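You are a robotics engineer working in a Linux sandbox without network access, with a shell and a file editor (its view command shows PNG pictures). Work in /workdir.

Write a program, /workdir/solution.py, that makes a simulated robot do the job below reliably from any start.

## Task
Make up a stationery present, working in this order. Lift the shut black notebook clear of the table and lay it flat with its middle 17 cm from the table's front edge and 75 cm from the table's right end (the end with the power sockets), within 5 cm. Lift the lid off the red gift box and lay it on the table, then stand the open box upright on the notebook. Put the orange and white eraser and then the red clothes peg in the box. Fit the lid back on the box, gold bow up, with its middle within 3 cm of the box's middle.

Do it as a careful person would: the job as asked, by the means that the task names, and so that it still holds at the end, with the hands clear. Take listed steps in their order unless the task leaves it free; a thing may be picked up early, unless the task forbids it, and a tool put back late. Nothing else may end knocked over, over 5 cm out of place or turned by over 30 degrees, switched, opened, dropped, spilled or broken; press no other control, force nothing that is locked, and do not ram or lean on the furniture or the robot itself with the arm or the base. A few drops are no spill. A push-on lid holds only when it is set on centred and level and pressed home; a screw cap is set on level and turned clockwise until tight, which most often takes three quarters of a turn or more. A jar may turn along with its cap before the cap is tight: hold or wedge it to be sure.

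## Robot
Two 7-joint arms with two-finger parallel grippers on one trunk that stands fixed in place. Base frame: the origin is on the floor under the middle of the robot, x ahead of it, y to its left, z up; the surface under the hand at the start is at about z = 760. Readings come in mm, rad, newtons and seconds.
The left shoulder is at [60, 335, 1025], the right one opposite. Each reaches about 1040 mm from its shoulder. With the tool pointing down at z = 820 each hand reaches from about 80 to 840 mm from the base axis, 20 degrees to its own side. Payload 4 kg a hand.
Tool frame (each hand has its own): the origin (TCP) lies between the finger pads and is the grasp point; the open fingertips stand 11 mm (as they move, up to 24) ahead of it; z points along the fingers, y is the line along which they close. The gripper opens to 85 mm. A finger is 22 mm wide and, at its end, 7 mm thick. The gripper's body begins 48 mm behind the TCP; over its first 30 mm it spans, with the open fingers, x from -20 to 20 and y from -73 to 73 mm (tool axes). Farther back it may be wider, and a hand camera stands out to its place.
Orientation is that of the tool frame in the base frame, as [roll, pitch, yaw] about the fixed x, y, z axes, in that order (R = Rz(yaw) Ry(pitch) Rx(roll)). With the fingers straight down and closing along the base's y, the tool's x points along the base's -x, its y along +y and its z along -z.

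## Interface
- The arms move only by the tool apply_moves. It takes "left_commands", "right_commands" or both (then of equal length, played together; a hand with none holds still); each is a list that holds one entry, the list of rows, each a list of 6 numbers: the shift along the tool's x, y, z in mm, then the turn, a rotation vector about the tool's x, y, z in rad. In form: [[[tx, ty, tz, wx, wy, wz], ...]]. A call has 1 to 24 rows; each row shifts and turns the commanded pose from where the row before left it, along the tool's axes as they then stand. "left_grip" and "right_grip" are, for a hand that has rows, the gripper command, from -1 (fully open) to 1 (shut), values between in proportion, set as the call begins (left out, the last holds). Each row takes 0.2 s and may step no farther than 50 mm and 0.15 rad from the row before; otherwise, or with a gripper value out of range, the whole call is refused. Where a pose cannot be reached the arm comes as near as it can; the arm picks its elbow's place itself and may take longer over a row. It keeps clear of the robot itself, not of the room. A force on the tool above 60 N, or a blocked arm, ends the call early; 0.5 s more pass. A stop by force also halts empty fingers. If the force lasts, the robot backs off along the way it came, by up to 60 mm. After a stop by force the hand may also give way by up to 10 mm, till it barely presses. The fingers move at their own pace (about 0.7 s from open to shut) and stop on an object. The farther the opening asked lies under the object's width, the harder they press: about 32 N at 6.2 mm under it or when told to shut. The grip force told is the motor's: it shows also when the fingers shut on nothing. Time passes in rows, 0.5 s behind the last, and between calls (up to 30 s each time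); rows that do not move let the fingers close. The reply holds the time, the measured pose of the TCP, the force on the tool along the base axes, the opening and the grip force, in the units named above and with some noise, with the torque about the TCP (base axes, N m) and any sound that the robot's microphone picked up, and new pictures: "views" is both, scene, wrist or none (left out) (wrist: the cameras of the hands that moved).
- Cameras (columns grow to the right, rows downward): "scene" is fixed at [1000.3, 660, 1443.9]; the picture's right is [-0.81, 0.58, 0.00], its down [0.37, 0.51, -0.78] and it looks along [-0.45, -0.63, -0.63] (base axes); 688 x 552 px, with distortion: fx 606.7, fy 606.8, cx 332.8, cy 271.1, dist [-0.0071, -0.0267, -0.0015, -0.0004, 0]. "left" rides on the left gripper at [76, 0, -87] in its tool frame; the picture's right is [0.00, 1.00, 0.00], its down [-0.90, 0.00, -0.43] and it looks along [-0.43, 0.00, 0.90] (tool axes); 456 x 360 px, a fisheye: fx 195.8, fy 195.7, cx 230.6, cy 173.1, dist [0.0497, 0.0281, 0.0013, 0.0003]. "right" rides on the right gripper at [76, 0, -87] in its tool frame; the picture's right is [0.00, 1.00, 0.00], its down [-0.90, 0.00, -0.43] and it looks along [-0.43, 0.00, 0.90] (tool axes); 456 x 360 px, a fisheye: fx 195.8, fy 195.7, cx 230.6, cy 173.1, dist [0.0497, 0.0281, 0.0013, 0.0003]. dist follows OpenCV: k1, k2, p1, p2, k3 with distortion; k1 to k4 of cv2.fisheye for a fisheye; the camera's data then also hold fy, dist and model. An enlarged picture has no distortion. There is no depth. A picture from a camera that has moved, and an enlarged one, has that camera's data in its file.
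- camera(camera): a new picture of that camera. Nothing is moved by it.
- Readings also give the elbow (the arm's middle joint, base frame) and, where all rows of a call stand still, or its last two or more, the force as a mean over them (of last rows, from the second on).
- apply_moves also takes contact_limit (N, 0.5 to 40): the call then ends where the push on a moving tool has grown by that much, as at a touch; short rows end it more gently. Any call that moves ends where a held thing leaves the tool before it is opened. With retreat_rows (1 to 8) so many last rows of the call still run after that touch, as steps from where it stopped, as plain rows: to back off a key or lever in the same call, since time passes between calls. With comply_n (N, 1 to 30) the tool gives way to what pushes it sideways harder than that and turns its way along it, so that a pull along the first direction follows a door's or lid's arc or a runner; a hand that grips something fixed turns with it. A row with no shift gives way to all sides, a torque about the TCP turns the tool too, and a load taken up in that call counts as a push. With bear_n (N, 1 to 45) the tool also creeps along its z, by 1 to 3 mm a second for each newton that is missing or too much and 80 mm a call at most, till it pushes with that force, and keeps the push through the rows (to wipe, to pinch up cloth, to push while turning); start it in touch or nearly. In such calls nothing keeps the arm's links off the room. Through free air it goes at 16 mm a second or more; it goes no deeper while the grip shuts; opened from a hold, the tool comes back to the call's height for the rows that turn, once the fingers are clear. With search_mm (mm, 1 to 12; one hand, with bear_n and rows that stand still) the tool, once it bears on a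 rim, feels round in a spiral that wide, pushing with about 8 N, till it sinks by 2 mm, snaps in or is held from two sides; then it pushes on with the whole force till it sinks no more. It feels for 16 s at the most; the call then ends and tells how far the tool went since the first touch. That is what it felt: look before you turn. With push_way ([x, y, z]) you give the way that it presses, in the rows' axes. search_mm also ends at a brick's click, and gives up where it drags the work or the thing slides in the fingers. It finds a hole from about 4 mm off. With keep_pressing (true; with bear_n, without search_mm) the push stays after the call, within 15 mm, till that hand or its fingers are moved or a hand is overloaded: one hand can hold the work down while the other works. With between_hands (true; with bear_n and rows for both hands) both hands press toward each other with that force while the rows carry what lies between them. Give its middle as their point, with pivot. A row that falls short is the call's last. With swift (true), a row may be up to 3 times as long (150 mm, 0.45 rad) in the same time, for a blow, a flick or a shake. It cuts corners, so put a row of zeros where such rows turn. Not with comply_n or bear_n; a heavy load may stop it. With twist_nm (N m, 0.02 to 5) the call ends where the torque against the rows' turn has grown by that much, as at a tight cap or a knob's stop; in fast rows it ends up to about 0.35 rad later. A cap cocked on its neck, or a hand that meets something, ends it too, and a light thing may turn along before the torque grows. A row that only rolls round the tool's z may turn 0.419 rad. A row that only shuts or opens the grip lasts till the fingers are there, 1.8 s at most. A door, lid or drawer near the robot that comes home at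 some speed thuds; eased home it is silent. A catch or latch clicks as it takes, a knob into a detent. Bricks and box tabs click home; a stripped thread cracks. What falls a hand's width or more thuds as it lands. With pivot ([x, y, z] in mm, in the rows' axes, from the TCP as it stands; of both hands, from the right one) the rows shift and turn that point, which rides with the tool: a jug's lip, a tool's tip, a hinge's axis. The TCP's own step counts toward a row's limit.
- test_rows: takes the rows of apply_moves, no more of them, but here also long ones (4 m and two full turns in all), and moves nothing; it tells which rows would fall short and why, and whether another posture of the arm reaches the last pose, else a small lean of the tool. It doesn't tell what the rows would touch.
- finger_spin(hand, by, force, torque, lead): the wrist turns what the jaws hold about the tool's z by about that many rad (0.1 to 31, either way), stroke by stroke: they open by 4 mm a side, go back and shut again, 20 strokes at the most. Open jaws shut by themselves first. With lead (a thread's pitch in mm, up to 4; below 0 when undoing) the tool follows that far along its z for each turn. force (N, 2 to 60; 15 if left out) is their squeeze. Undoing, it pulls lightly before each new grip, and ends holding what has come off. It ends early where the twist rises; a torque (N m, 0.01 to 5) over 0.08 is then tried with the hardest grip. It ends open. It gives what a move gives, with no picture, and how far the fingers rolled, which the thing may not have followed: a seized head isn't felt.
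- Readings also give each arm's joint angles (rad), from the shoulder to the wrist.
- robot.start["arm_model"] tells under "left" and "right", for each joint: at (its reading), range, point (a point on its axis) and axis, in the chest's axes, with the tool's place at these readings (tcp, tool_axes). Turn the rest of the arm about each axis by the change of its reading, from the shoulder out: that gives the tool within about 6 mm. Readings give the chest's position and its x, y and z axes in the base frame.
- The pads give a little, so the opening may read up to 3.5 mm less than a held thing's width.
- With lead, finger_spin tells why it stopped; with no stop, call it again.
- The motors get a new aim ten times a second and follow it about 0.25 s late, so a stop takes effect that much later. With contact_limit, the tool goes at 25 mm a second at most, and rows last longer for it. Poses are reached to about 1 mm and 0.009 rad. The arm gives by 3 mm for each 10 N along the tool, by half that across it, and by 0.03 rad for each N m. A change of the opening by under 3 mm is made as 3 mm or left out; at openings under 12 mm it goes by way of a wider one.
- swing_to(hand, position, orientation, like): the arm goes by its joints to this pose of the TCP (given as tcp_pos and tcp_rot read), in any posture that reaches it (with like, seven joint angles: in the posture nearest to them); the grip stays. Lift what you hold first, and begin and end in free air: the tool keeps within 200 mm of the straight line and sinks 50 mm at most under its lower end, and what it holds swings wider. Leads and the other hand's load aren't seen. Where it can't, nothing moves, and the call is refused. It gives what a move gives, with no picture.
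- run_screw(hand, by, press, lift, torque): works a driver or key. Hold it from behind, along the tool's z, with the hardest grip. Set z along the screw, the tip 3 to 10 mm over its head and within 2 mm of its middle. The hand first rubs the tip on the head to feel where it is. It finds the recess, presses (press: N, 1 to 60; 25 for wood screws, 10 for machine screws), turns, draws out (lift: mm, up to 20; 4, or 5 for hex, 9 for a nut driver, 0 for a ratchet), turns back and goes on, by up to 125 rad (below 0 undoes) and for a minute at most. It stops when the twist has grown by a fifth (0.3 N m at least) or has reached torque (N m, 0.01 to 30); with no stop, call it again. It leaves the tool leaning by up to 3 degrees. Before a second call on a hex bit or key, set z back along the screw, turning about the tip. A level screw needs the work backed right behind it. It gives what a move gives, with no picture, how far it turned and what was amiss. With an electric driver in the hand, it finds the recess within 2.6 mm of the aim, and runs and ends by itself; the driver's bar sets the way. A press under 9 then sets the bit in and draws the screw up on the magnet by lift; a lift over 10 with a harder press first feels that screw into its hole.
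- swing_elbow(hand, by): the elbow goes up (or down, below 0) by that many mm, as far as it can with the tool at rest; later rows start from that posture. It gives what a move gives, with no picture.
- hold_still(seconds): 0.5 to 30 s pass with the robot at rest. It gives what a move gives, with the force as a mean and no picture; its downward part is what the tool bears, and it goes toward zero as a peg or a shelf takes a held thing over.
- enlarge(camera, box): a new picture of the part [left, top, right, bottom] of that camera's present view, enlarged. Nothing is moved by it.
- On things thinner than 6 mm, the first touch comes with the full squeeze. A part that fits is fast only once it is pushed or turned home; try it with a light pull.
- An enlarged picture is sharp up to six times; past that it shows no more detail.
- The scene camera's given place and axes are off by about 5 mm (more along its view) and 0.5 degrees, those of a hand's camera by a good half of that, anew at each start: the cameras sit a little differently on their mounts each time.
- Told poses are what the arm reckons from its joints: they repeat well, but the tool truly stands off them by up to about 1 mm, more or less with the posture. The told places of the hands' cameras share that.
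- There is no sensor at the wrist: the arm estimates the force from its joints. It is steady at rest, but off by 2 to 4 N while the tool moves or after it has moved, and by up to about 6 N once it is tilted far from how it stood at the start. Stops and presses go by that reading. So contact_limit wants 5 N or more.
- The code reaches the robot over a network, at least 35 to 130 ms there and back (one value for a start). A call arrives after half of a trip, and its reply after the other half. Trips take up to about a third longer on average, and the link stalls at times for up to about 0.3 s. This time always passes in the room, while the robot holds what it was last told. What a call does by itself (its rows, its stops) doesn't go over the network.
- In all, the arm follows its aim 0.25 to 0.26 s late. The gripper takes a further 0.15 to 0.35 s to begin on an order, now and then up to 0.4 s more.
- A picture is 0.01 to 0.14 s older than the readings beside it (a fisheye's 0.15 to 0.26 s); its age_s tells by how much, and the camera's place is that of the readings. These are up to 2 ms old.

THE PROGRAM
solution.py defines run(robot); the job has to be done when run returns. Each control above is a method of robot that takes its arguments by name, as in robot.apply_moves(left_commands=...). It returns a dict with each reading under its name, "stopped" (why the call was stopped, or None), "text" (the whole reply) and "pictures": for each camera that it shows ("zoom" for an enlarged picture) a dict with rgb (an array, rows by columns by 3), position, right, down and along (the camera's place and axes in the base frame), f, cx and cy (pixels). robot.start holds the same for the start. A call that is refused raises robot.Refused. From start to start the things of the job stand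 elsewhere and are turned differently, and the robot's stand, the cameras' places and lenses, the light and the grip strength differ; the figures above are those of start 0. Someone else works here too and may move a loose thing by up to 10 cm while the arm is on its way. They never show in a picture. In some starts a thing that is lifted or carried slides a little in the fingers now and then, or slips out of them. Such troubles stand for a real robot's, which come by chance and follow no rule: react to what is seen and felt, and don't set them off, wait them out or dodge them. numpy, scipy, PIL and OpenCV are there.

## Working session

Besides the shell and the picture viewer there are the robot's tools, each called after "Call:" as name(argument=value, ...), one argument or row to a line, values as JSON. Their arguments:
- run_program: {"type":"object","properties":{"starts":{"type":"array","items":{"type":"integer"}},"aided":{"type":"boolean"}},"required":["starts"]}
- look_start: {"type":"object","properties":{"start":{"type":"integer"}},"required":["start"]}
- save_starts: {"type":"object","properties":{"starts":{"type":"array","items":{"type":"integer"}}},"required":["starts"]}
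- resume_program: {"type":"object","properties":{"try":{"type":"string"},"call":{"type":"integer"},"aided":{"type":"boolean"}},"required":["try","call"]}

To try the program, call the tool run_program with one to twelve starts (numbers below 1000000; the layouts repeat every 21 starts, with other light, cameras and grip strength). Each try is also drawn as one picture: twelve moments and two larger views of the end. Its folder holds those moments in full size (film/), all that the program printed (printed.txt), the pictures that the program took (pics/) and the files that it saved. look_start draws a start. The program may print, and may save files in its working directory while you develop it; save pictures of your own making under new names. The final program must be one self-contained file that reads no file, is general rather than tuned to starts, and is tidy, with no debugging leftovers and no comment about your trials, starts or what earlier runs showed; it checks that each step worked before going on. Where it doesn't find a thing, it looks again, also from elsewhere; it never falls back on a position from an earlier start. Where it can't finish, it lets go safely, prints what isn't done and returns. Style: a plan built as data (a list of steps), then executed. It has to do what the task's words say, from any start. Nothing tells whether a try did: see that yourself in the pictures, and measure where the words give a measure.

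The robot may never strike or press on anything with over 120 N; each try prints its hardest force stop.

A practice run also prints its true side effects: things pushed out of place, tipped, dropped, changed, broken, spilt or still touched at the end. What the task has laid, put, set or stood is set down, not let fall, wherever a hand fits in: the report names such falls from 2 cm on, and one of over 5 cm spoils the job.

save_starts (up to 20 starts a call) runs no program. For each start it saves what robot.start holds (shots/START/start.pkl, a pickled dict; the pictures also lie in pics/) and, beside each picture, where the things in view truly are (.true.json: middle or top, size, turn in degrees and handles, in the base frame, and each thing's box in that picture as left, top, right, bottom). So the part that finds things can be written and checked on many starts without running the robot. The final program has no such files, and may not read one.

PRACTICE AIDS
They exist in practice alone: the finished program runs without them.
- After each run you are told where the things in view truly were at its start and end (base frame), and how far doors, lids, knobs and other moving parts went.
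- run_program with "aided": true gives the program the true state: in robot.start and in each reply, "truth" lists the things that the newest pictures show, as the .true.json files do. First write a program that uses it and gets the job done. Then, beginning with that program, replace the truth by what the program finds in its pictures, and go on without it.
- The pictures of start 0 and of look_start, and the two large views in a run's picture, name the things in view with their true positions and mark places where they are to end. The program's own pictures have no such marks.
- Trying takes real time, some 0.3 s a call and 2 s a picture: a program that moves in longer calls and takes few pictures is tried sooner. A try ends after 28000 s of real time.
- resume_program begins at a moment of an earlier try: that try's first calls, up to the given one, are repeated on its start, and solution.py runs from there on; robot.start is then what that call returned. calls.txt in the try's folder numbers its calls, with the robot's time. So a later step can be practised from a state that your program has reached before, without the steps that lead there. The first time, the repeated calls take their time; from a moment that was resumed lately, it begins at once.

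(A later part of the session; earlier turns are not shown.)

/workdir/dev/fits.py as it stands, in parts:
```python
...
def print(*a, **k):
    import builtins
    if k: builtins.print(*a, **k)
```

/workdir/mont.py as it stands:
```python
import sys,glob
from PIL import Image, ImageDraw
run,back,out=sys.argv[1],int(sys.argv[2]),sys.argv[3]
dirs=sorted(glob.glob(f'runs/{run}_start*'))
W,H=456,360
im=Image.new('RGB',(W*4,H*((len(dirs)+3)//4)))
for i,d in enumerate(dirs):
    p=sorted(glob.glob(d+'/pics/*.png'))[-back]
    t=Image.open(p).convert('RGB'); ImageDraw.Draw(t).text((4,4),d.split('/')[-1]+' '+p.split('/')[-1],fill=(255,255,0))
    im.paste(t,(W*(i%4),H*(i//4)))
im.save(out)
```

Call:
run_program(
  starts=[222,223,224,225,226,227,228,229,230,241,255,271],
)

```text
start 222: the program ran to its end; ended at 340 s after 164 calls; force stops 0; side effects: none; picture: runs/031_start222/film.png
truly, at the start (base frame, mm): notebook middle [551.0, -215.0, 766.0], turned 176.0 degrees; front strip top [490.0, 0.0, 760.0], turned -90.0 degrees; box lid middle [630.0, 150.0, 822.0], turned -90.0 degrees; craft table middle [795.0, 0.0, 380.0], turned -90.0 degrees; gift box middle [630.0, 150.0, 791.0], turned -90.0 degrees; eraser middle [735.0, -115.0, 766.0], turned 102.0 degrees; clothes peg middle [588.0, 484.0, 764.0], turned -127.0 degrees
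truly, at the end (base frame, mm): notebook middle [539.0, -73.0, 766.0], turned -180.0 degrees; front strip top [490.0, 0.0, 760.0], turned -90.0 degrees; box lid middle [545.0, -79.0, 835.0], turned -90.0 degrees; craft table middle [795.0, 0.0, 380.0], turned -90.0 degrees; gift box middle [544.0, -79.0, 804.0], turned -90.0 degrees; glue gun cord middle [746.0, -487.0, 766.0]
truly, parts that move: red clothes peg leg turns from 0 (shut) to 15 (open) degrees: -0 at the start, -0 to -0 on the way, -0 at the end; glue gun switch turns from -12 (shut) to 12 (open) degrees: 12 at the start, 12 to 12 on the way, 12 at the end; glue gun feed collar slides from 0 (shut) to 4 (open) mm: -0 at the start, -0 to -0 on the way, -0 at the end; glue gun trigger turns from 0 (shut) to 20 (open) degrees: -0 at the start, -0 to -0 on the way, -0 at the end
lay the lid on the table: what was held has slipped out
The present is made up.

start 223: the program ran to its end; ended at 330 s after 165 calls; force stops 0; side effects: none; picture: runs/031_start223/film.png
truly, at the start (base frame, mm): notebook middle [466.0, -199.0, 766.0], turned -136.0 degrees; front strip top [490.0, -50.0, 760.0], turned -90.0 degrees; box lid middle [630.0, 100.0, 822.0], turned -90.0 degrees; craft table middle [795.0, -50.0, 380.0], turned -90.0 degrees; gift box middle [630.0, 100.0, 791.0], turned -90.0 degrees; eraser middle [705.0, -158.0, 766.0], turned 75.0 degrees; clothes peg middle [439.0, 168.0, 764.0], turned -46.0 degrees; red clothes peg leg middle [446.0, 170.0, 764.0], turned to -0.0 degrees (shut 0.0, open 15.0)
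truly, at the end (base frame, mm): notebook middle [538.0, -113.0, 766.0], turned 180.0 degrees; front strip top [490.0, -50.0, 760.0], turned -90.0 degrees; box lid middle [544.0, -118.0, 835.0], turned -90.0 degrees; craft table middle [795.0, -50.0, 380.0], turned -90.0 degrees; gift box middle [543.0, -118.0, 804.0], turned -90.0 degrees
truly, parts that move: red clothes peg leg turns from 0 (shut) to 15 (open) degrees: -0 at the start, -0 to -0 on the way, -0 at the end; glue gun switch turns from -12 (shut) to 12 (open) degrees: 12 at the start, 12 to 12 on the way, 12 at the end; glue gun feed collar slides from 0 (shut) to 4 (open) mm: -0 at the start, -0 to -0 on the way, -0 at the end; glue gun trigger turns from 0 (shut) to 20 (open) degrees: -0 at the start, -0 to -0 on the way, -0 at the end
put the eraser in the box: the fingers did not close on the eraser
The present is made up.

start 224: the program ran to its end; ended at 303 s after 148 calls; force stops 0; side effects: none; picture: runs/031_start224/film.png
truly, at the start (base frame, mm): notebook middle [483.0, -391.0, 766.0], turned 28.0 degrees; front strip top [490.0, -50.0, 760.0], turned -90.0 degrees; box lid middle [630.0, 100.0, 822.0], turned -90.0 degrees; craft table middle [795.0, -50.0, 380.0], turned -90.0 degrees; gift box middle [630.0, 100.0, 791.0], turned -90.0 degrees; eraser middle [718.0, -199.0, 766.0], turned -113.0 degrees; clothes peg middle [516.0, 235.0, 764.0], turned 99.0 degrees; red clothes peg leg middle [509.0, 238.0, 764.0], turned to -0.0 degrees (shut 0.0, open 15.0); hot glue stick middle [797.0, -307.0, 834.0], turned 11.0 degrees; glue gun switch middle [756.0, -301.0, 782.0], turned to 12.0 degrees (shut -12.0, open 12.0); glue gun feed collar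 middle [821.0, -302.0, 822.0], slid to -0.0 (shut 0.0, open 4.0)
truly, at the end (base frame, mm): notebook middle [534.0, -121.0, 766.0], turned 0.0 degrees; front strip top [490.0, -50.0, 760.0], turned -90.0 degrees; box lid middle [545.0, -122.0, 835.0], turned -90.0 degrees; craft table middle [795.0, -50.0, 380.0], turned -90.0 degrees; gift box middle [544.0, -122.0, 804.0], turned -90.0 degrees
truly, parts that move: red clothes peg leg turns from 0 (shut) to 15 (open) degrees: -0 at the start, -0 to -0 on the way, -0 at the end; glue gun switch turns from -12 (shut) to 12 (open) degrees: 12 at the start, 12 to 12 on the way, 12 at the end; glue gun feed collar slides from 0 (shut) to 4 (open) mm: -0 at the start, -0 to -0 on the way, -0 at the end; glue gun trigger turns from 0 (shut) to 20 (open) degrees: -0 at the start, -0 to -0 on the way, -0 at the end; glue gun stand turns from 55 (shut) to 0 (open) degrees: -0 at the start, -0 to -0 on the way, -0 at the end
The present is made up.

start 225: the program ran to its end; ended at 328 s after 159 calls; force stops 0; side effects: none; picture: runs/031_start225/film.png
truly, at the start (base frame, mm): notebook middle [554.0, -542.0, 766.0], turned -77.0 degrees; front strip top [540.0, -50.0, 760.0], turned -90.0 degrees; box lid middle [680.0, 100.0, 822.0], turned -90.0 degrees; craft table middle [845.0, -50.0, 380.0], turned -90.0 degrees; gift box middle [680.0, 100.0, 791.0], turned -90.0 degrees; eraser middle [674.0, -283.0, 766.0], turned -65.0 degrees; clothes peg middle [512.0, 165.0, 764.0], turned 117.0 degrees; red clothes peg leg middle [504.0, 166.0, 764.0], turned to -0.0 degrees (shut 0.0, open 15.0); glue gun switch middle [806.0, -301.0, 782.0], turned to 12.0 degrees (shut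 -12.0, open 12.0); hot glue stick middle [847.0, -307.0, 834.0], turned 11.0 degrees
truly, at the end (base frame, mm): notebook middle [588.0, -119.0, 766.0], turned -90.0 degrees; front strip top [540.0, -50.0, 760.0], turned -90.0 degrees; box lid middle [594.0, -124.0, 835.0], turned -90.0 degrees; craft table middle [845.0, -50.0, 380.0], turned -90.0 degrees; gift box middle [594.0, -124.0, 804.0], turned -90.0 degrees
truly, parts that move: red clothes peg leg turns from 0 (shut) to 15 (open) degrees: -0 at the start, -0 to -0 on the way, -0 at the end; glue gun switch turns from -12 (shut) to 12 (open) degrees: 12 at the start, 12 to 12 on the way, 12 at the end; glue gun feed collar slides from 0 (shut) to 4 (open) mm: -0 at the start, -0 to -0 on the way, -0 at the end; glue gun trigger turns from 0 (shut) to 20 (open) degrees: -0 at the start, -0 to -0 on the way, -0 at the end; glue gun stand turns from 55 (shut) to 0 (open) degrees: -0 at the start, -0 to -0 on the way, -0 at the end
The present is made up.

start 226: the program ran to its end; ended at 319 s after 158 calls; force stops 0; side effects: none; picture: runs/031_start226/film.png
truly, at the start (base frame, mm): notebook middle [562.0, -287.0, 766.0], turned 111.0 degrees; front strip top [540.0, -100.0, 760.0], turned -90.0 degrees; box lid middle [680.0, 50.0, 822.0], turned -90.0 degrees; craft table middle [845.0, -100.0, 380.0], turned -90.0 degrees; gift box middle [680.0, 50.0, 791.0], turned -90.0 degrees; eraser middle [699.0, -338.0, 766.0], turned 146.0 degrees; clothes peg middle [539.0, 117.0, 764.0], turned 42.0 degrees; red clothes peg leg middle [538.0, 124.0, 764.0], turned to -0.0 degrees (shut 0.0, open 15.0)
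truly, at the end (base frame, mm): notebook middle [586.0, -170.0, 766.0], turned 90.0 degrees; front strip top [540.0, -100.0, 760.0], turned -90.0 degrees; box lid middle [593.0, -173.0, 835.0], turned -90.0 degrees; craft table middle [845.0, -100.0, 380.0], turned -90.0 degrees; gift box middle [592.0, -173.0, 804.0], turned -90.0 degrees
truly, parts that move: red clothes peg leg turns from 0 (shut) to 15 (open) degrees: -0 at the start, -0 to -0 on the way, -0 at the end; glue gun switch turns from -12 (shut) to 12 (open) degrees: 12 at the start, 12 to 12 on the way, 12 at the end; glue gun trigger turns from 0 (shut) to 20 (open) degrees: -0 at the start, -0 to -0 on the way, -0 at the end; glue gun stand turns from 55 (shut) to 0 (open) degrees: -0 at the start, -0 to -0 on the way, -0 at the end
fit the lid on the box: stopped in row 6 (left hand): the held thing left the tool; the commanded pose is now the measured one
The present is made up.

start 227: the program ran to its end; ended at 357 s after 187 calls; force stops 0; side effects: none; picture: runs/031_start227/film.png
truly, at the start (base frame, mm): notebook middle [515.0, -50.0, 766.0], turned -95.0 degrees; front strip top [540.0, 0.0, 760.0], turned -90.0 degrees; box lid middle [680.0, 150.0, 822.0], turned -90.0 degrees; craft table middle [845.0, 0.0, 380.0], turned -90.0 degrees; gift box middle [680.0, 150.0, 791.0], turned -90.0 degrees; eraser middle [696.0, -227.0, 766.0], turned 146.0 degrees; clothes peg middle [582.0, 465.0, 764.0], turned 12.0 degrees
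truly, at the end (base frame, mm): notebook middle [586.0, -72.0, 766.0], turned -90.0 degrees; front strip top [540.0, 0.0, 760.0], turned -90.0 degrees; box lid middle [594.0, -82.0, 835.0], turned -90.0 degrees; craft table middle [845.0, 0.0, 380.0], turned -90.0 degrees; gift box middle [593.0, -83.0, 804.0], turned -90.0 degrees
truly, parts that move: red clothes peg leg turns from 0 (shut) to 15 (open) degrees: -0 at the start, -0 to -0 on the way, -0 at the end; glue gun switch turns from -12 (shut) to 12 (open) degrees: 12 at the start, 12 to 12 on the way, 12 at the end; glue gun trigger turns from 0 (shut) to 20 (open) degrees: -0 at the start, -0 to -0 on the way, -0 at the end; glue gun stand turns from 55 (shut) to 0 (open) degrees: -0 at the start, -0 to -0 on the way, -0 at the end
stand the box on the notebook: the fingers did not close on the gift box
put the eraser in the box: stopped in row 5 (right hand): the held thing left the tool; the commanded pose is now the measured one
put the eraser in the box: stopped in row 7 (right hand): the held thing left the tool; the commanded pose is now the measured one
The present is made up.

start 228: the program ran to its end; ended at 342 s after 170 calls; force stops 0; side effects: none; picture: runs/031_start228/film.png
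truly, at the start (base frame, mm): notebook middle [443.0, -480.0, 766.0], turned 51.0 degrees; front strip top [490.0, -50.0, 760.0], turned -90.0 degrees; box lid middle [630.0, 100.0, 822.0], turned -90.0 degrees; craft table middle [795.0, -50.0, 380.0], turned -90.0 degrees; gift box middle [630.0, 100.0, 791.0], turned -90.0 degrees; eraser middle [696.0, -152.0, 766.0], turned -72.0 degrees; clothes peg middle [456.0, 443.0, 764.0], turned 21.0 degrees; hot glue stick middle [797.0, -307.0, 834.0], turned 11.0 degrees; glue gun feed collar middle [821.0, -302.0, 822.0], slid to -0.0 (shut 0.0, open 4.0); glitter bauble middle [799.0, -213.0, 775.0], turned 41.0 degrees; glue gun middle [808.0, -305.0, 800.0], turned 11.0 degrees; glue gun trigger middle [814.0, -304.0, 788.0], turned to -0.0 degrees (shut 0.0, open 20.0); red clothes peg leg middle [457.0, 450.0, 764.0], turned to -0.0 degrees (shut 0.0, open 15.0); wooden star middle [822.0, -194.0, 765.0], turned -170.0 degrees
truly, at the end (base frame, mm): notebook middle [536.0, -122.0, 766.0], turned 0.0 degrees; front strip top [490.0, -50.0, 760.0], turned -90.0 degrees; box lid middle [547.0, -126.0, 835.0], turned -89.0 degrees; craft table middle [795.0, -50.0, 380.0], turned -90.0 degrees; gift box middle [546.0, -127.0, 804.0], turned -90.0 degrees; glue gun cord middle [746.0, -537.0, 766.0]
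truly, parts that move: glue gun feed collar slides from 0 (shut) to 4 (open) mm: -0 at the start, -0 to -0 on the way, -0 at the end; glue gun trigger turns from 0 (shut) to 20 (open) degrees: -0 at the start, -0 to -0 on the way, -0 at the end; red clothes peg leg turns from 0 (shut) to 15 (open) degrees: -0 at the start, -0 to -0 on the way, -0 at the end; glue gun switch turns from -12 (shut) to 12 (open) degrees: 12 at the start, 12 to 12 on the way, 12 at the end
fit the lid on the box: the fingers did not close on the lid
The present is made up.

start 229: the program ran to its end; ended at 333 s after 167 calls; force stops 0; side effects: none; picture: runs/031_start229/film.png
truly, at the start (base frame, mm): notebook middle [485.0, -516.0, 766.0], turned 76.0 degrees; front strip top [490.0, -100.0, 760.0], turned -90.0 degrees; box lid middle [630.0, 50.0, 822.0], turned -90.0 degrees; craft table middle [795.0, -100.0, 380.0], turned -90.0 degrees; gift box middle [630.0, 50.0, 791.0], turned -90.0 degrees; eraser middle [704.0, -228.0, 766.0], turned 172.0 degrees; clothes peg middle [516.0, 50.0, 764.0], turned -134.0 degrees; red clothes peg leg middle [518.0, 43.0, 764.0], turned to -0.0 degrees (shut 0.0, open 15.0); hot glue stick middle [797.0, -357.0, 834.0], turned 11.0 degrees; glue gun switch middle [756.0, -351.0, 782.0], turned to 12.0 degrees (shut -12.0, open 12.0)
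truly, at the end (base frame, mm): notebook middle [537.0, -166.0, 766.0], turned 90.0 degrees; front strip top [490.0, -100.0, 760.0], turned -90.0 degrees; box lid middle [545.0, -171.0, 835.0], turned -91.0 degrees; craft table middle [795.0, -100.0, 380.0], turned -90.0 degrees; gift box middle [544.0, -171.0, 804.0], turned -91.0 degrees
truly, parts that move: red clothes peg leg turns from 0 (shut) to 15 (open) degrees: -0 at the start, -0 to -0 on the way, -0 at the end; glue gun switch turns from -12 (shut) to 12 (open) degrees: 12 at the start, 12 to 12 on the way, 12 at the end; glue gun feed collar slides from 0 (shut) to 4 (open) mm: -0 at the start, -0 to -0 on the way, -0 at the end; glue gun trigger turns from 0 (shut) to 20 (open) degrees: -0 at the start, -0 to -0 on the way, -0 at the end; glue gun stand turns from 55 (shut) to 0 (open) degrees: -0 at the start, -0 to -0 on the way, -0 at the end
stand the box on the notebook: the fingers did not close on the gift box
The present is made up.

start 230: the program ran to its end; ended at 316 s after 157 calls; force stops 0; side effects: none; picture: runs/031_start230/film.png
truly, at the start (base frame, mm): notebook middle [421.0, -486.0, 766.0], turned 5.0 degrees; front strip top [490.0, 0.0, 760.0], turned -90.0 degrees; box lid middle [630.0, 150.0, 822.0], turned -90.0 degrees; craft table middle [795.0, 0.0, 380.0], turned -90.0 degrees; gift box middle [630.0, 150.0, 791.0], turned -90.0 degrees; eraser middle [742.0, -29.0, 766.0], turned 82.0 degrees; clothes peg middle [401.0, 248.0, 764.0], turned 10.0 degrees; red clothes peg leg middle [403.0, 255.0, 764.0], turned to -0.0 degrees (shut 0.0, open 15.0)
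truly, at the end (base frame, mm): notebook middle [534.0, -70.0, 766.0], turned 0.0 degrees; front strip top [490.0, 0.0, 760.0], turned -90.0 degrees; box lid middle [541.0, -72.0, 835.0], turned -90.0 degrees; craft table middle [795.0, 0.0, 380.0], turned -90.0 degrees; gift box middle [541.0, -72.0, 804.0], turned -91.0 degrees; glue gun cord middle [746.0, -487.0, 766.0]
truly, parts that move: red clothes peg leg turns from 0 (shut) to 15 (open) degrees: -0 at the start, -0 to -0 on the way, -0 at the end; glue gun switch turns from -12 (shut) to 12 (open) degrees: 12 at the start, 12 to 12 on the way, 12 at the end; glue gun feed collar slides from 0 (shut) to 4 (open) mm: -0 at the start, -0 to -0 on the way, -0 at the end; glue gun trigger turns from 0 (shut) to 20 (open) degrees: -0 at the start, -0 to -0 on the way, -0 at the end
The present is made up.

start 241: the program ran to its end; ended at 319 s after 158 calls; force stops 0; side effects: none; picture: runs/031_start241/film.png
truly, at the start (base frame, mm): notebook middle [520.0, -219.0, 766.0], turned 141.0 degrees; front strip top [540.0, -50.0, 760.0], turned -90.0 degrees; box lid middle [680.0, 100.0, 822.0], turned -90.0 degrees; craft table middle [845.0, -50.0, 380.0], turned -90.0 degrees; gift box middle [680.0, 100.0, 791.0], turned -90.0 degrees; eraser middle [732.0, -180.0, 766.0], turned 108.0 degrees; clothes peg middle [467.0, 387.0, 764.0], turned 0.0 degrees; red clothes peg leg middle [471.0, 393.0, 764.0], turned to -0.0 degrees (shut 0.0, open 15.0)
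truly, at the end (base frame, mm): notebook middle [587.0, -118.0, 766.0], turned 90.0 degrees; front strip top [540.0, -50.0, 760.0], turned -90.0 degrees; box lid middle [591.0, -120.0, 835.0], turned -91.0 degrees; craft table middle [845.0, -50.0, 380.0], turned -90.0 degrees; gift box middle [590.0, -120.0, 804.0], turned -91.0 degrees
truly, parts that move: red clothes peg leg turns from 0 (shut) to 15 (open) degrees: -0 at the start, -0 to -0 on the way, -0 at the end; glue gun switch turns from -12 (shut) to 12 (open) degrees: 12 at the start, 12 to 12 on the way, 12 at the end; glue gun feed collar slides from 0 (shut) to 4 (open) mm: -0 at the start, -0 to -0 on the way, -0 at the end; glue gun trigger turns from 0 (shut) to 20 (open) degrees: -0 at the start, -0 to -0 on the way, -0 at the end; glue gun stand turns from 55 (shut) to 0 (open) degrees: -0 at the start, -0 to -0 on the way, -0 at the end
fit the lid on the box: stopped in row 8 (left hand): the held thing left the tool; the commanded pose is now the measured one
The present is made up.

start 255: the program ran to its end; ended at 328 s after 154 calls; force stops 0; side effects: none; picture: runs/031_start255/film.png
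truly, at the start (base frame, mm): notebook middle [517.0, -502.0, 766.0], turned 126.0 degrees; front strip top [490.0, -100.0, 760.0], turned -90.0 degrees; box lid middle [630.0, 50.0, 822.0], turned -90.0 degrees; craft table middle [795.0, -100.0, 380.0], turned -90.0 degrees; gift box middle [630.0, 50.0, 791.0], turned -90.0 degrees; eraser middle [692.0, -260.0, 766.0], turned 98.0 degrees; clothes peg middle [585.0, 300.0, 764.0], turned -155.0 degrees; hot glue stick middle [797.0, -357.0, 834.0], turned 11.0 degrees
truly, at the end (base frame, mm): notebook middle [535.0, -173.0, 766.0], turned 90.0 degrees; front strip top [490.0, -100.0, 760.0], turned -90.0 degrees; box lid middle [542.0, -177.0, 835.0], turned -91.0 degrees; craft table middle [795.0, -100.0, 380.0], turned -90.0 degrees; gift box middle [542.0, -177.0, 804.0], turned -91.0 degrees
truly, parts that move: red clothes peg leg turns from 0 (shut) to 15 (open) degrees: -0 at the start, -0 to -0 on the way, -0 at the end; glue gun feed collar slides from 0 (shut) to 4 (open) mm: -0 at the start, -0 to -0 on the way, -0 at the end; glue gun trigger turns from 0 (shut) to 20 (open) degrees: -0 at the start, -0 to -0 on the way, -0 at the end; glue gun switch turns from -12 (shut) to 12 (open) degrees: 12 at the start, 12 to 12 on the way, 12 at the end; glue gun stand turns from 55 (shut) to 0 (open) degrees: -0 at the start, -0 to -0 on the way, -0 at the end
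The present is made up.

start 271: the program ran to its end; ended at 317 s after 157 calls; force stops 0; side effects: none; picture: runs/031_start271/film.png
truly, at the start (base frame, mm): notebook middle [485.0, -516.0, 766.0], turned 76.0 degrees; front strip top [490.0, -100.0, 760.0], turned -90.0 degrees; box lid middle [630.0, 50.0, 822.0], turned -90.0 degrees; craft table middle [795.0, -100.0, 380.0], turned -90.0 degrees; gift box middle [630.0, 50.0, 791.0], turned -90.0 degrees; eraser middle [704.0, -228.0, 766.0], turned 172.0 degrees; clothes peg middle [516.0, 50.0, 764.0], turned -134.0 degrees; red clothes peg leg middle [518.0, 43.0, 764.0], turned to -0.0 degrees (shut 0.0, open 15.0)
truly, at the end (base frame, mm): notebook middle [539.0, -173.0, 766.0], turned 90.0 degrees; box lid middle [545.0, -176.0, 835.0], turned -90.0 degrees; craft table middle [795.0, -100.0, 380.0], turned -90.0 degrees; gift box middle [544.0, -176.0, 804.0], turned -90.0 degrees; wrapped sweet middle [671.0, 551.0, 772.0], turned -99.0 degrees; wrapped sweet middle [671.0, 629.0, 772.0], turned -84.0 degrees; wrapped sweet middle [707.0, 551.0, 772.0], turned -90.0 degrees; wrapped sweet middle [707.0, 629.0, 772.0], turned -93.0 degrees; sweet tray middle [725.0, 590.0, 774.0], turned -90.0 degrees; wrapped sweet middle [743.0, 551.0, 772.0], turned -88.0 degrees
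truly, parts that move: red clothes peg leg turns from 0 (shut) to 15 (open) degrees: -0 at the start, -0 to -0 on the way, -0 at the end; glue gun trigger turns from 0 (shut) to 20 (open) degrees: -0 at the start, -0 to -0 on the way, -0 at the end; glue gun switch turns from -12 (shut) to 12 (open) degrees: 12 at the start, 12 to 12 on the way, 12 at the end; glue gun stand turns from 55 (shut) to 0 (open) degrees: -0 at the start, -0 to -0 on the way, -0 at the end
The present is made up.
```

```bash
cd /workdir && md5sum solution.py runs/030_start210/solution.py runs/031_start271/solution.py && python3 mont.py 030 4 v/m030.png && python3 mont.py 031 4 v/m031.png && python3 - <<'E'
from PIL import Image
import glob
# the box's inside just before shutting, all 24 tries, cropped
tiles=[]
for f in ('v/m030.png','v/m031.png'):
    im=Image.open(f)
    for i in range(12): tiles.append(im.crop((456*(i%4)+130,360*(i//4),456*(i%4)+370,360*(i//4)+150)))
o=Image.new('RGB',(240*6,150*4))
for i,t in enumerate(tiles): o.paste(t,(240*(i%6),150*(i//6)))
o.save('v/inside.png')
ds=sorted(glob.glob('runs/030_*')+glob.glob('runs/031_*'))
o=Image.new('RGB',(300*6,240*4))
for i,d in enumerate(ds): o.paste(Image.open(sorted(glob.glob(d+'/film/*.png'))[-1]).convert('RGB').resize((300,240)),(300*(i%6),240*(i//6)))
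o.save('v/ends.png')
E
```

```text
9ab1352f8e96c200dd16726acffb911f  solution.py
9ab1352f8e96c200dd16726acffb911f  runs/030_start210/solution.py
9ab1352f8e96c200dd16726acffb911f  runs/031_start271/solution.py
```

View /workdir/v/inside.png

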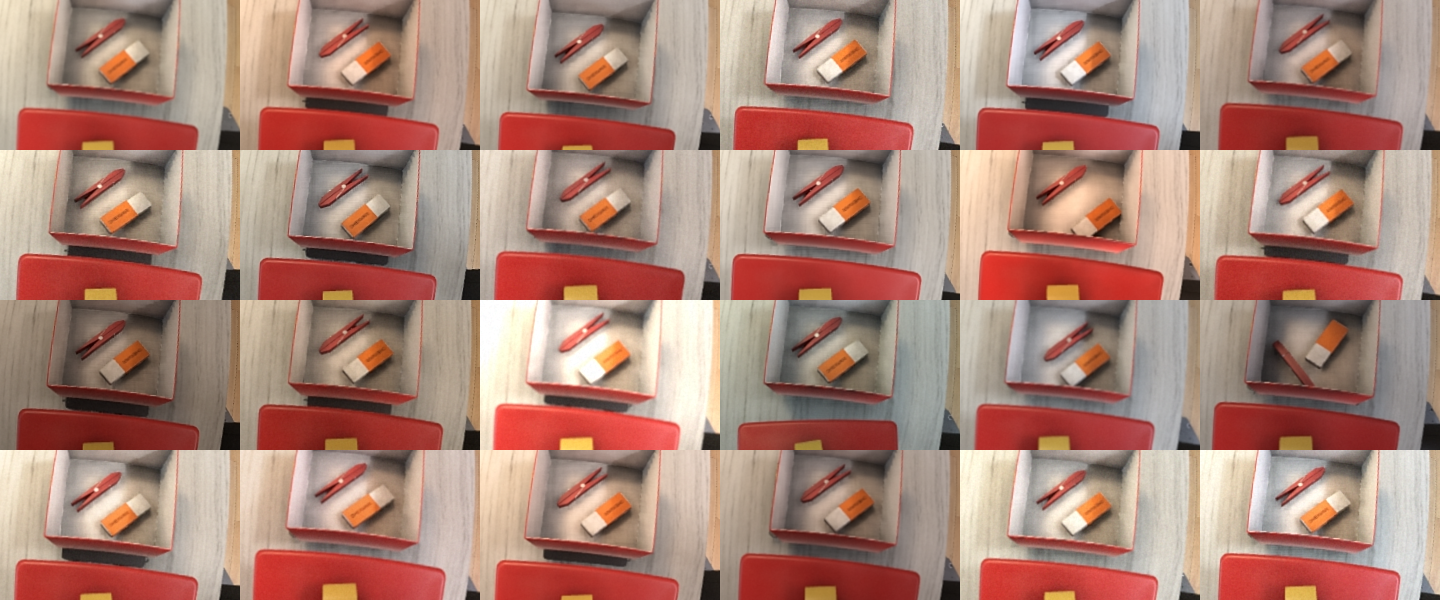

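View /workdir/v/ends.png

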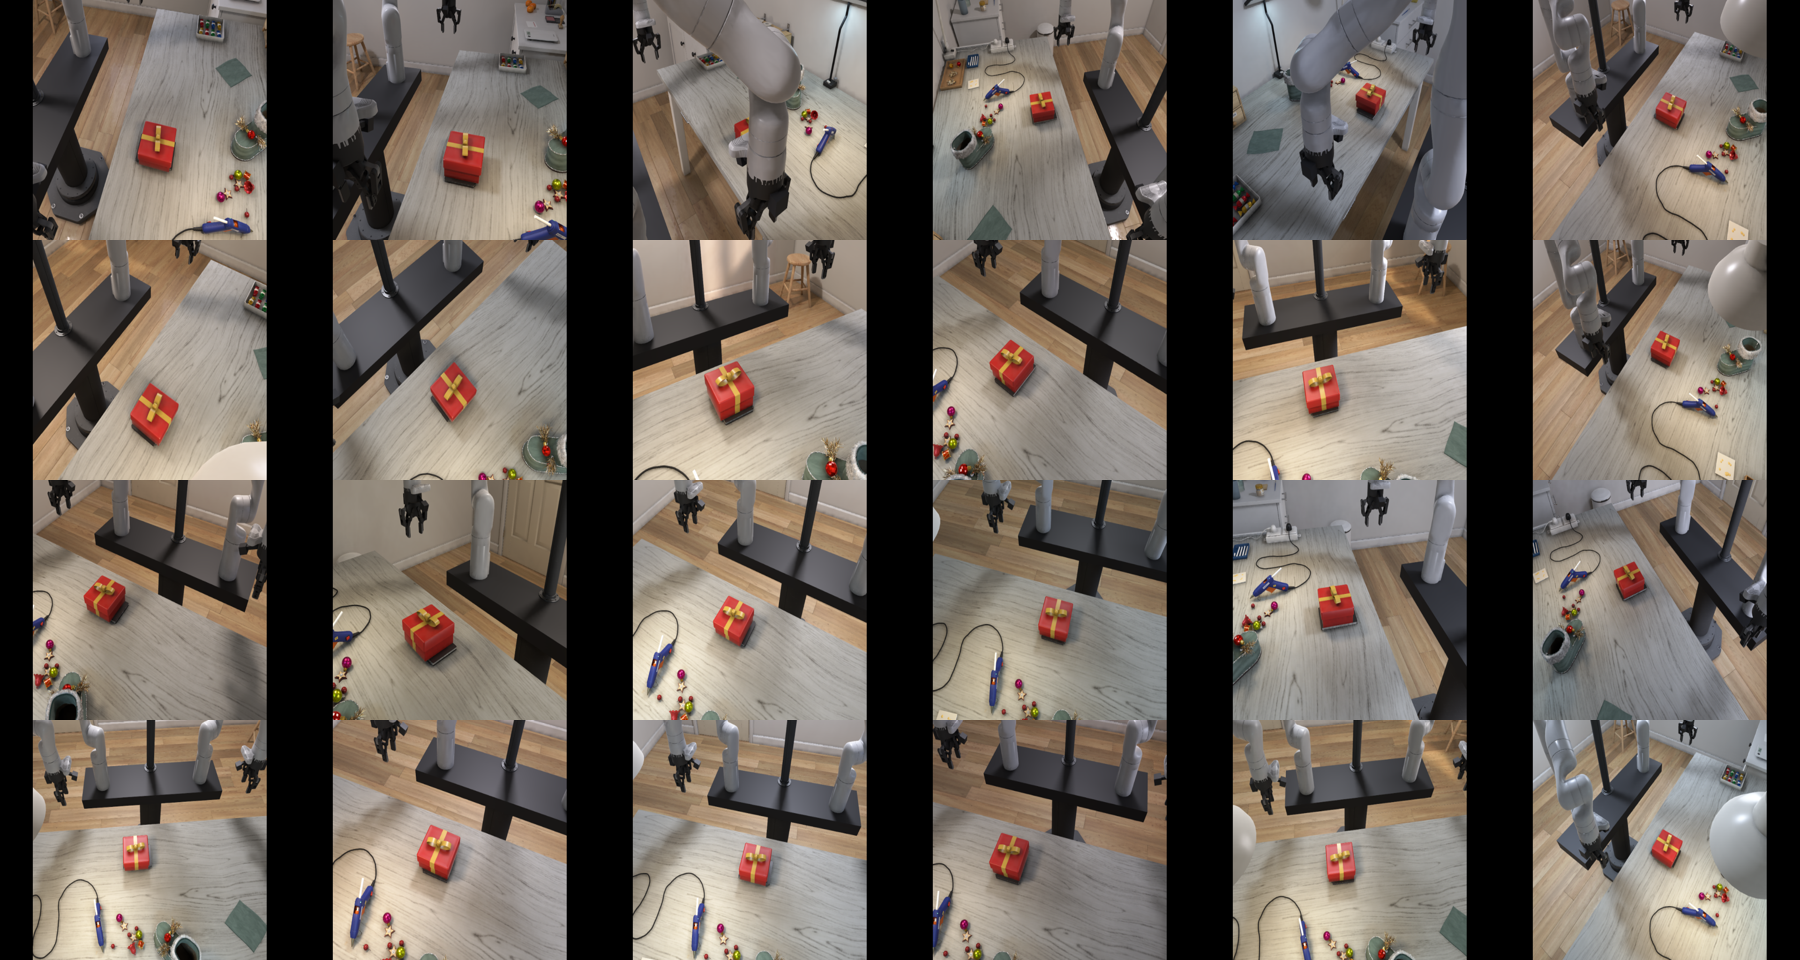

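```bash
cd /workdir && python3 - <<'E'
import glob,collections,numpy as np
c=collections.Counter(); t=collections.defaultdict(set)
for d in sorted(glob.glob('runs/030_*')+glob.glob('runs/031_*')):
    for l in open(d+'/printed.txt'):
        if ':' not in l: continue
        k='slip' if 'left the tool' in l or 'slipped' in l else 'missed grip' if 'did not close' in l else 'other'
        c[k,l.split(':')[0]]+=1; t[k].add(d[-3:])
for k in sorted(c): print(k,c[k])
print({k:sorted(v) for k,v in t.items()})
R={210:((845,-50),(584,-117),(590,-119),(589,-119)),211:((795,-100),(539,-166),(543,-171),(542,-171)),212:((845,-50),None,(594,-117),(592,-117)),
213:((795,-100),(539,-175),(546,-178),(545,-178)),214:((745,-50),(487,-118),(491,-124),(490,-124)),215:((795,-50),(535,-112),(542,-117),(542,-117)),
216:((795,0),(538,-67),(544,-74),(543,-74)),217:((745,0),(493,-74),(497,-76),(497,-77)),218:((845,-50),(587,-116),(589,-122),(590,-122)),
219:((795,-100),(537,-170),(543,-174),(542,-174)),220:((845,-50),(584,-115),(590,-116),(589,-116)),221:((795,-100),(539,-167),(542,-170),(541,-170)),
222:((795,0),(539,-73),(545,-79),(544,-79)),223:((795,-50),(538,-113),(544,-118),(543,-118)),224:((795,-50),(534,-121),(545,-122),(544,-122)),
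225:((845,-50),(588,-119),(594,-124),(594,-124)),226:((845,-100),(586,-170),(593,-173),(592,-173)),227:((845,0),(586,-72),(594,-82),(593,-83)),
228:((795,-50),(536,-122),(547,-126),(546,-127)),229:((795,-100),(537,-166),(545,-171),(544,-171)),230:((795,0),(534,-70),(541,-72),(541,-72)),
241:((845,-50),(587,-118),(591,-120),(590,-120)),255:((795,-100),(535,-173),(542,-177),(542,-177)),271:((795,-100),(539,-173),(545,-176),(544,-176))}
n=lambda a,b:np.linalg.norm(np.subtract(a,b))
print('notebook max',max(n(v[1],np.add(v[0],(-260,-70))) for v in R.values() if v[1]),'lid max',max(n(v[2],v[3]) for v in R.values()),'212 box off goal',n(R[212][3],(585,-120)))
from PIL import Image, ImageDraw
P=[p for p in sorted(glob.glob('runs/031_start227/pics/*.png')) if 115<int(p.split('/')[-1][:3])<175][:16]
im=Image.new('RGB',(342*4,270*((len(P)+3)//4)))
for i,p in enumerate(P):
    x=Image.open(p).convert('RGB').resize((342,270)); ImageDraw.Draw(x).text((4,4),p.split('/')[-1],fill=(255,255,0)); im.paste(x,(342*(i%4),270*(i//4)))
im.save('v/s227.png')
E
```

```text
('missed grip', 'fit the lid on the box') 2
('missed grip', 'put the eraser in the box') 2
('missed grip', 'stand the box on the notebook') 3
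('other', 'stand the box on the notebook') 1
('slip', 'fit the lid on the box') 6
('slip', 'lay the lid on the table') 2
('slip', 'put the eraser in the box') 3
('slip', 'stand the box on the notebook') 1
{'missed grip': ['211', '213', '220', '223', '227', '228', '229'], 'slip': ['213', '216', '217', '220', '222', '226', '227', '241'], 'other': ['216']}
notebook max 8.94427190999916 lid max 2.0 212 box off goal 7.615773105863909
```

View /workdir/v/s227.png

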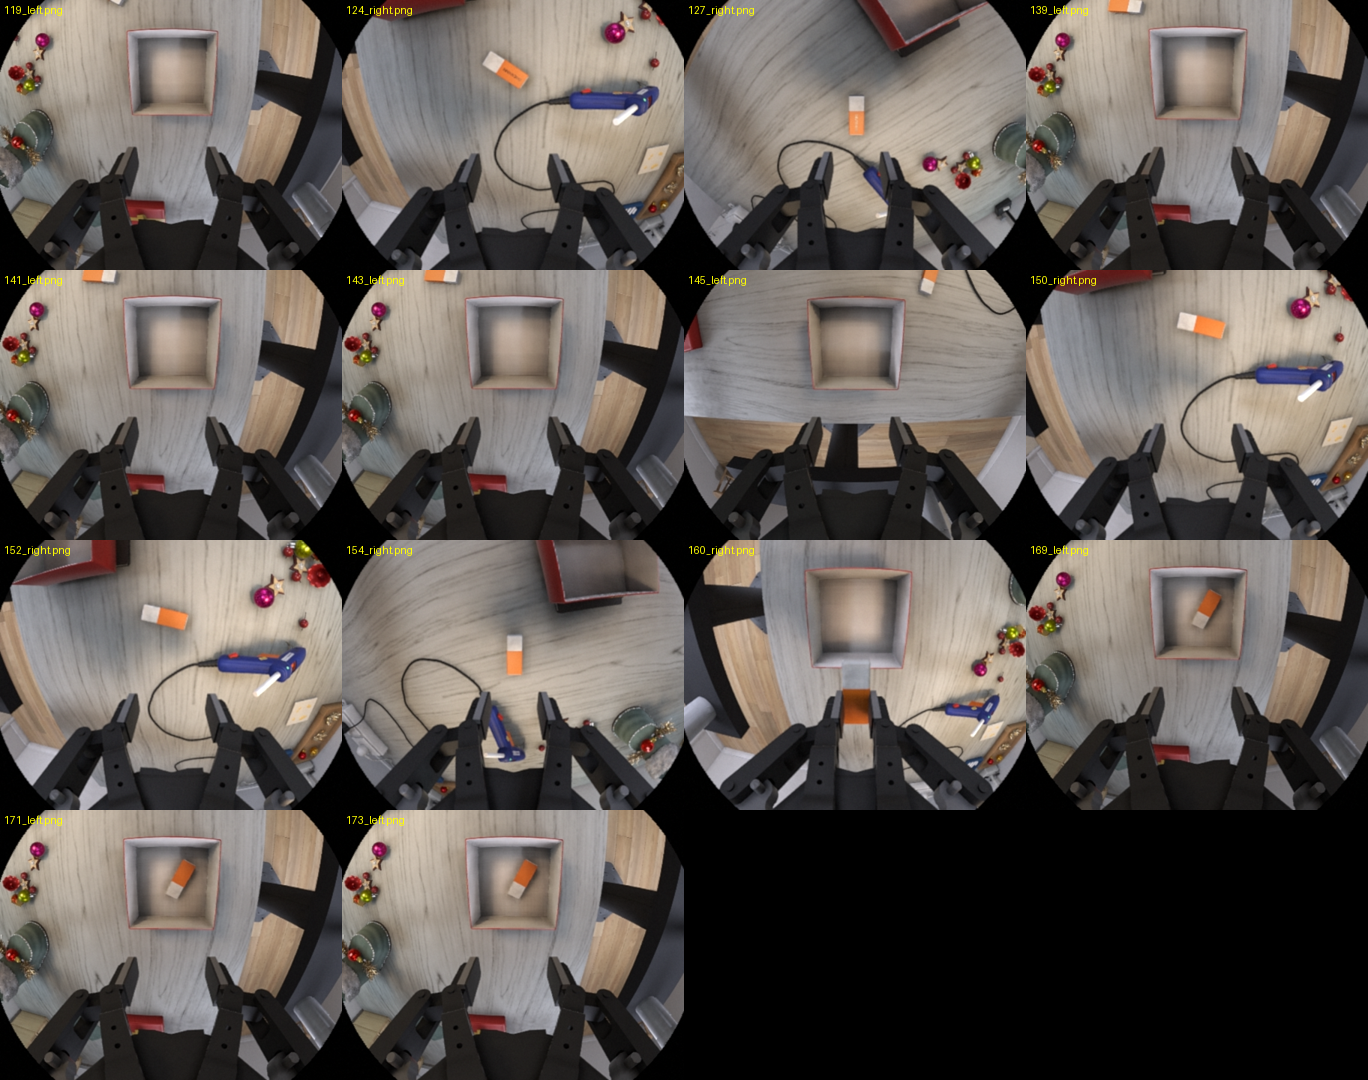

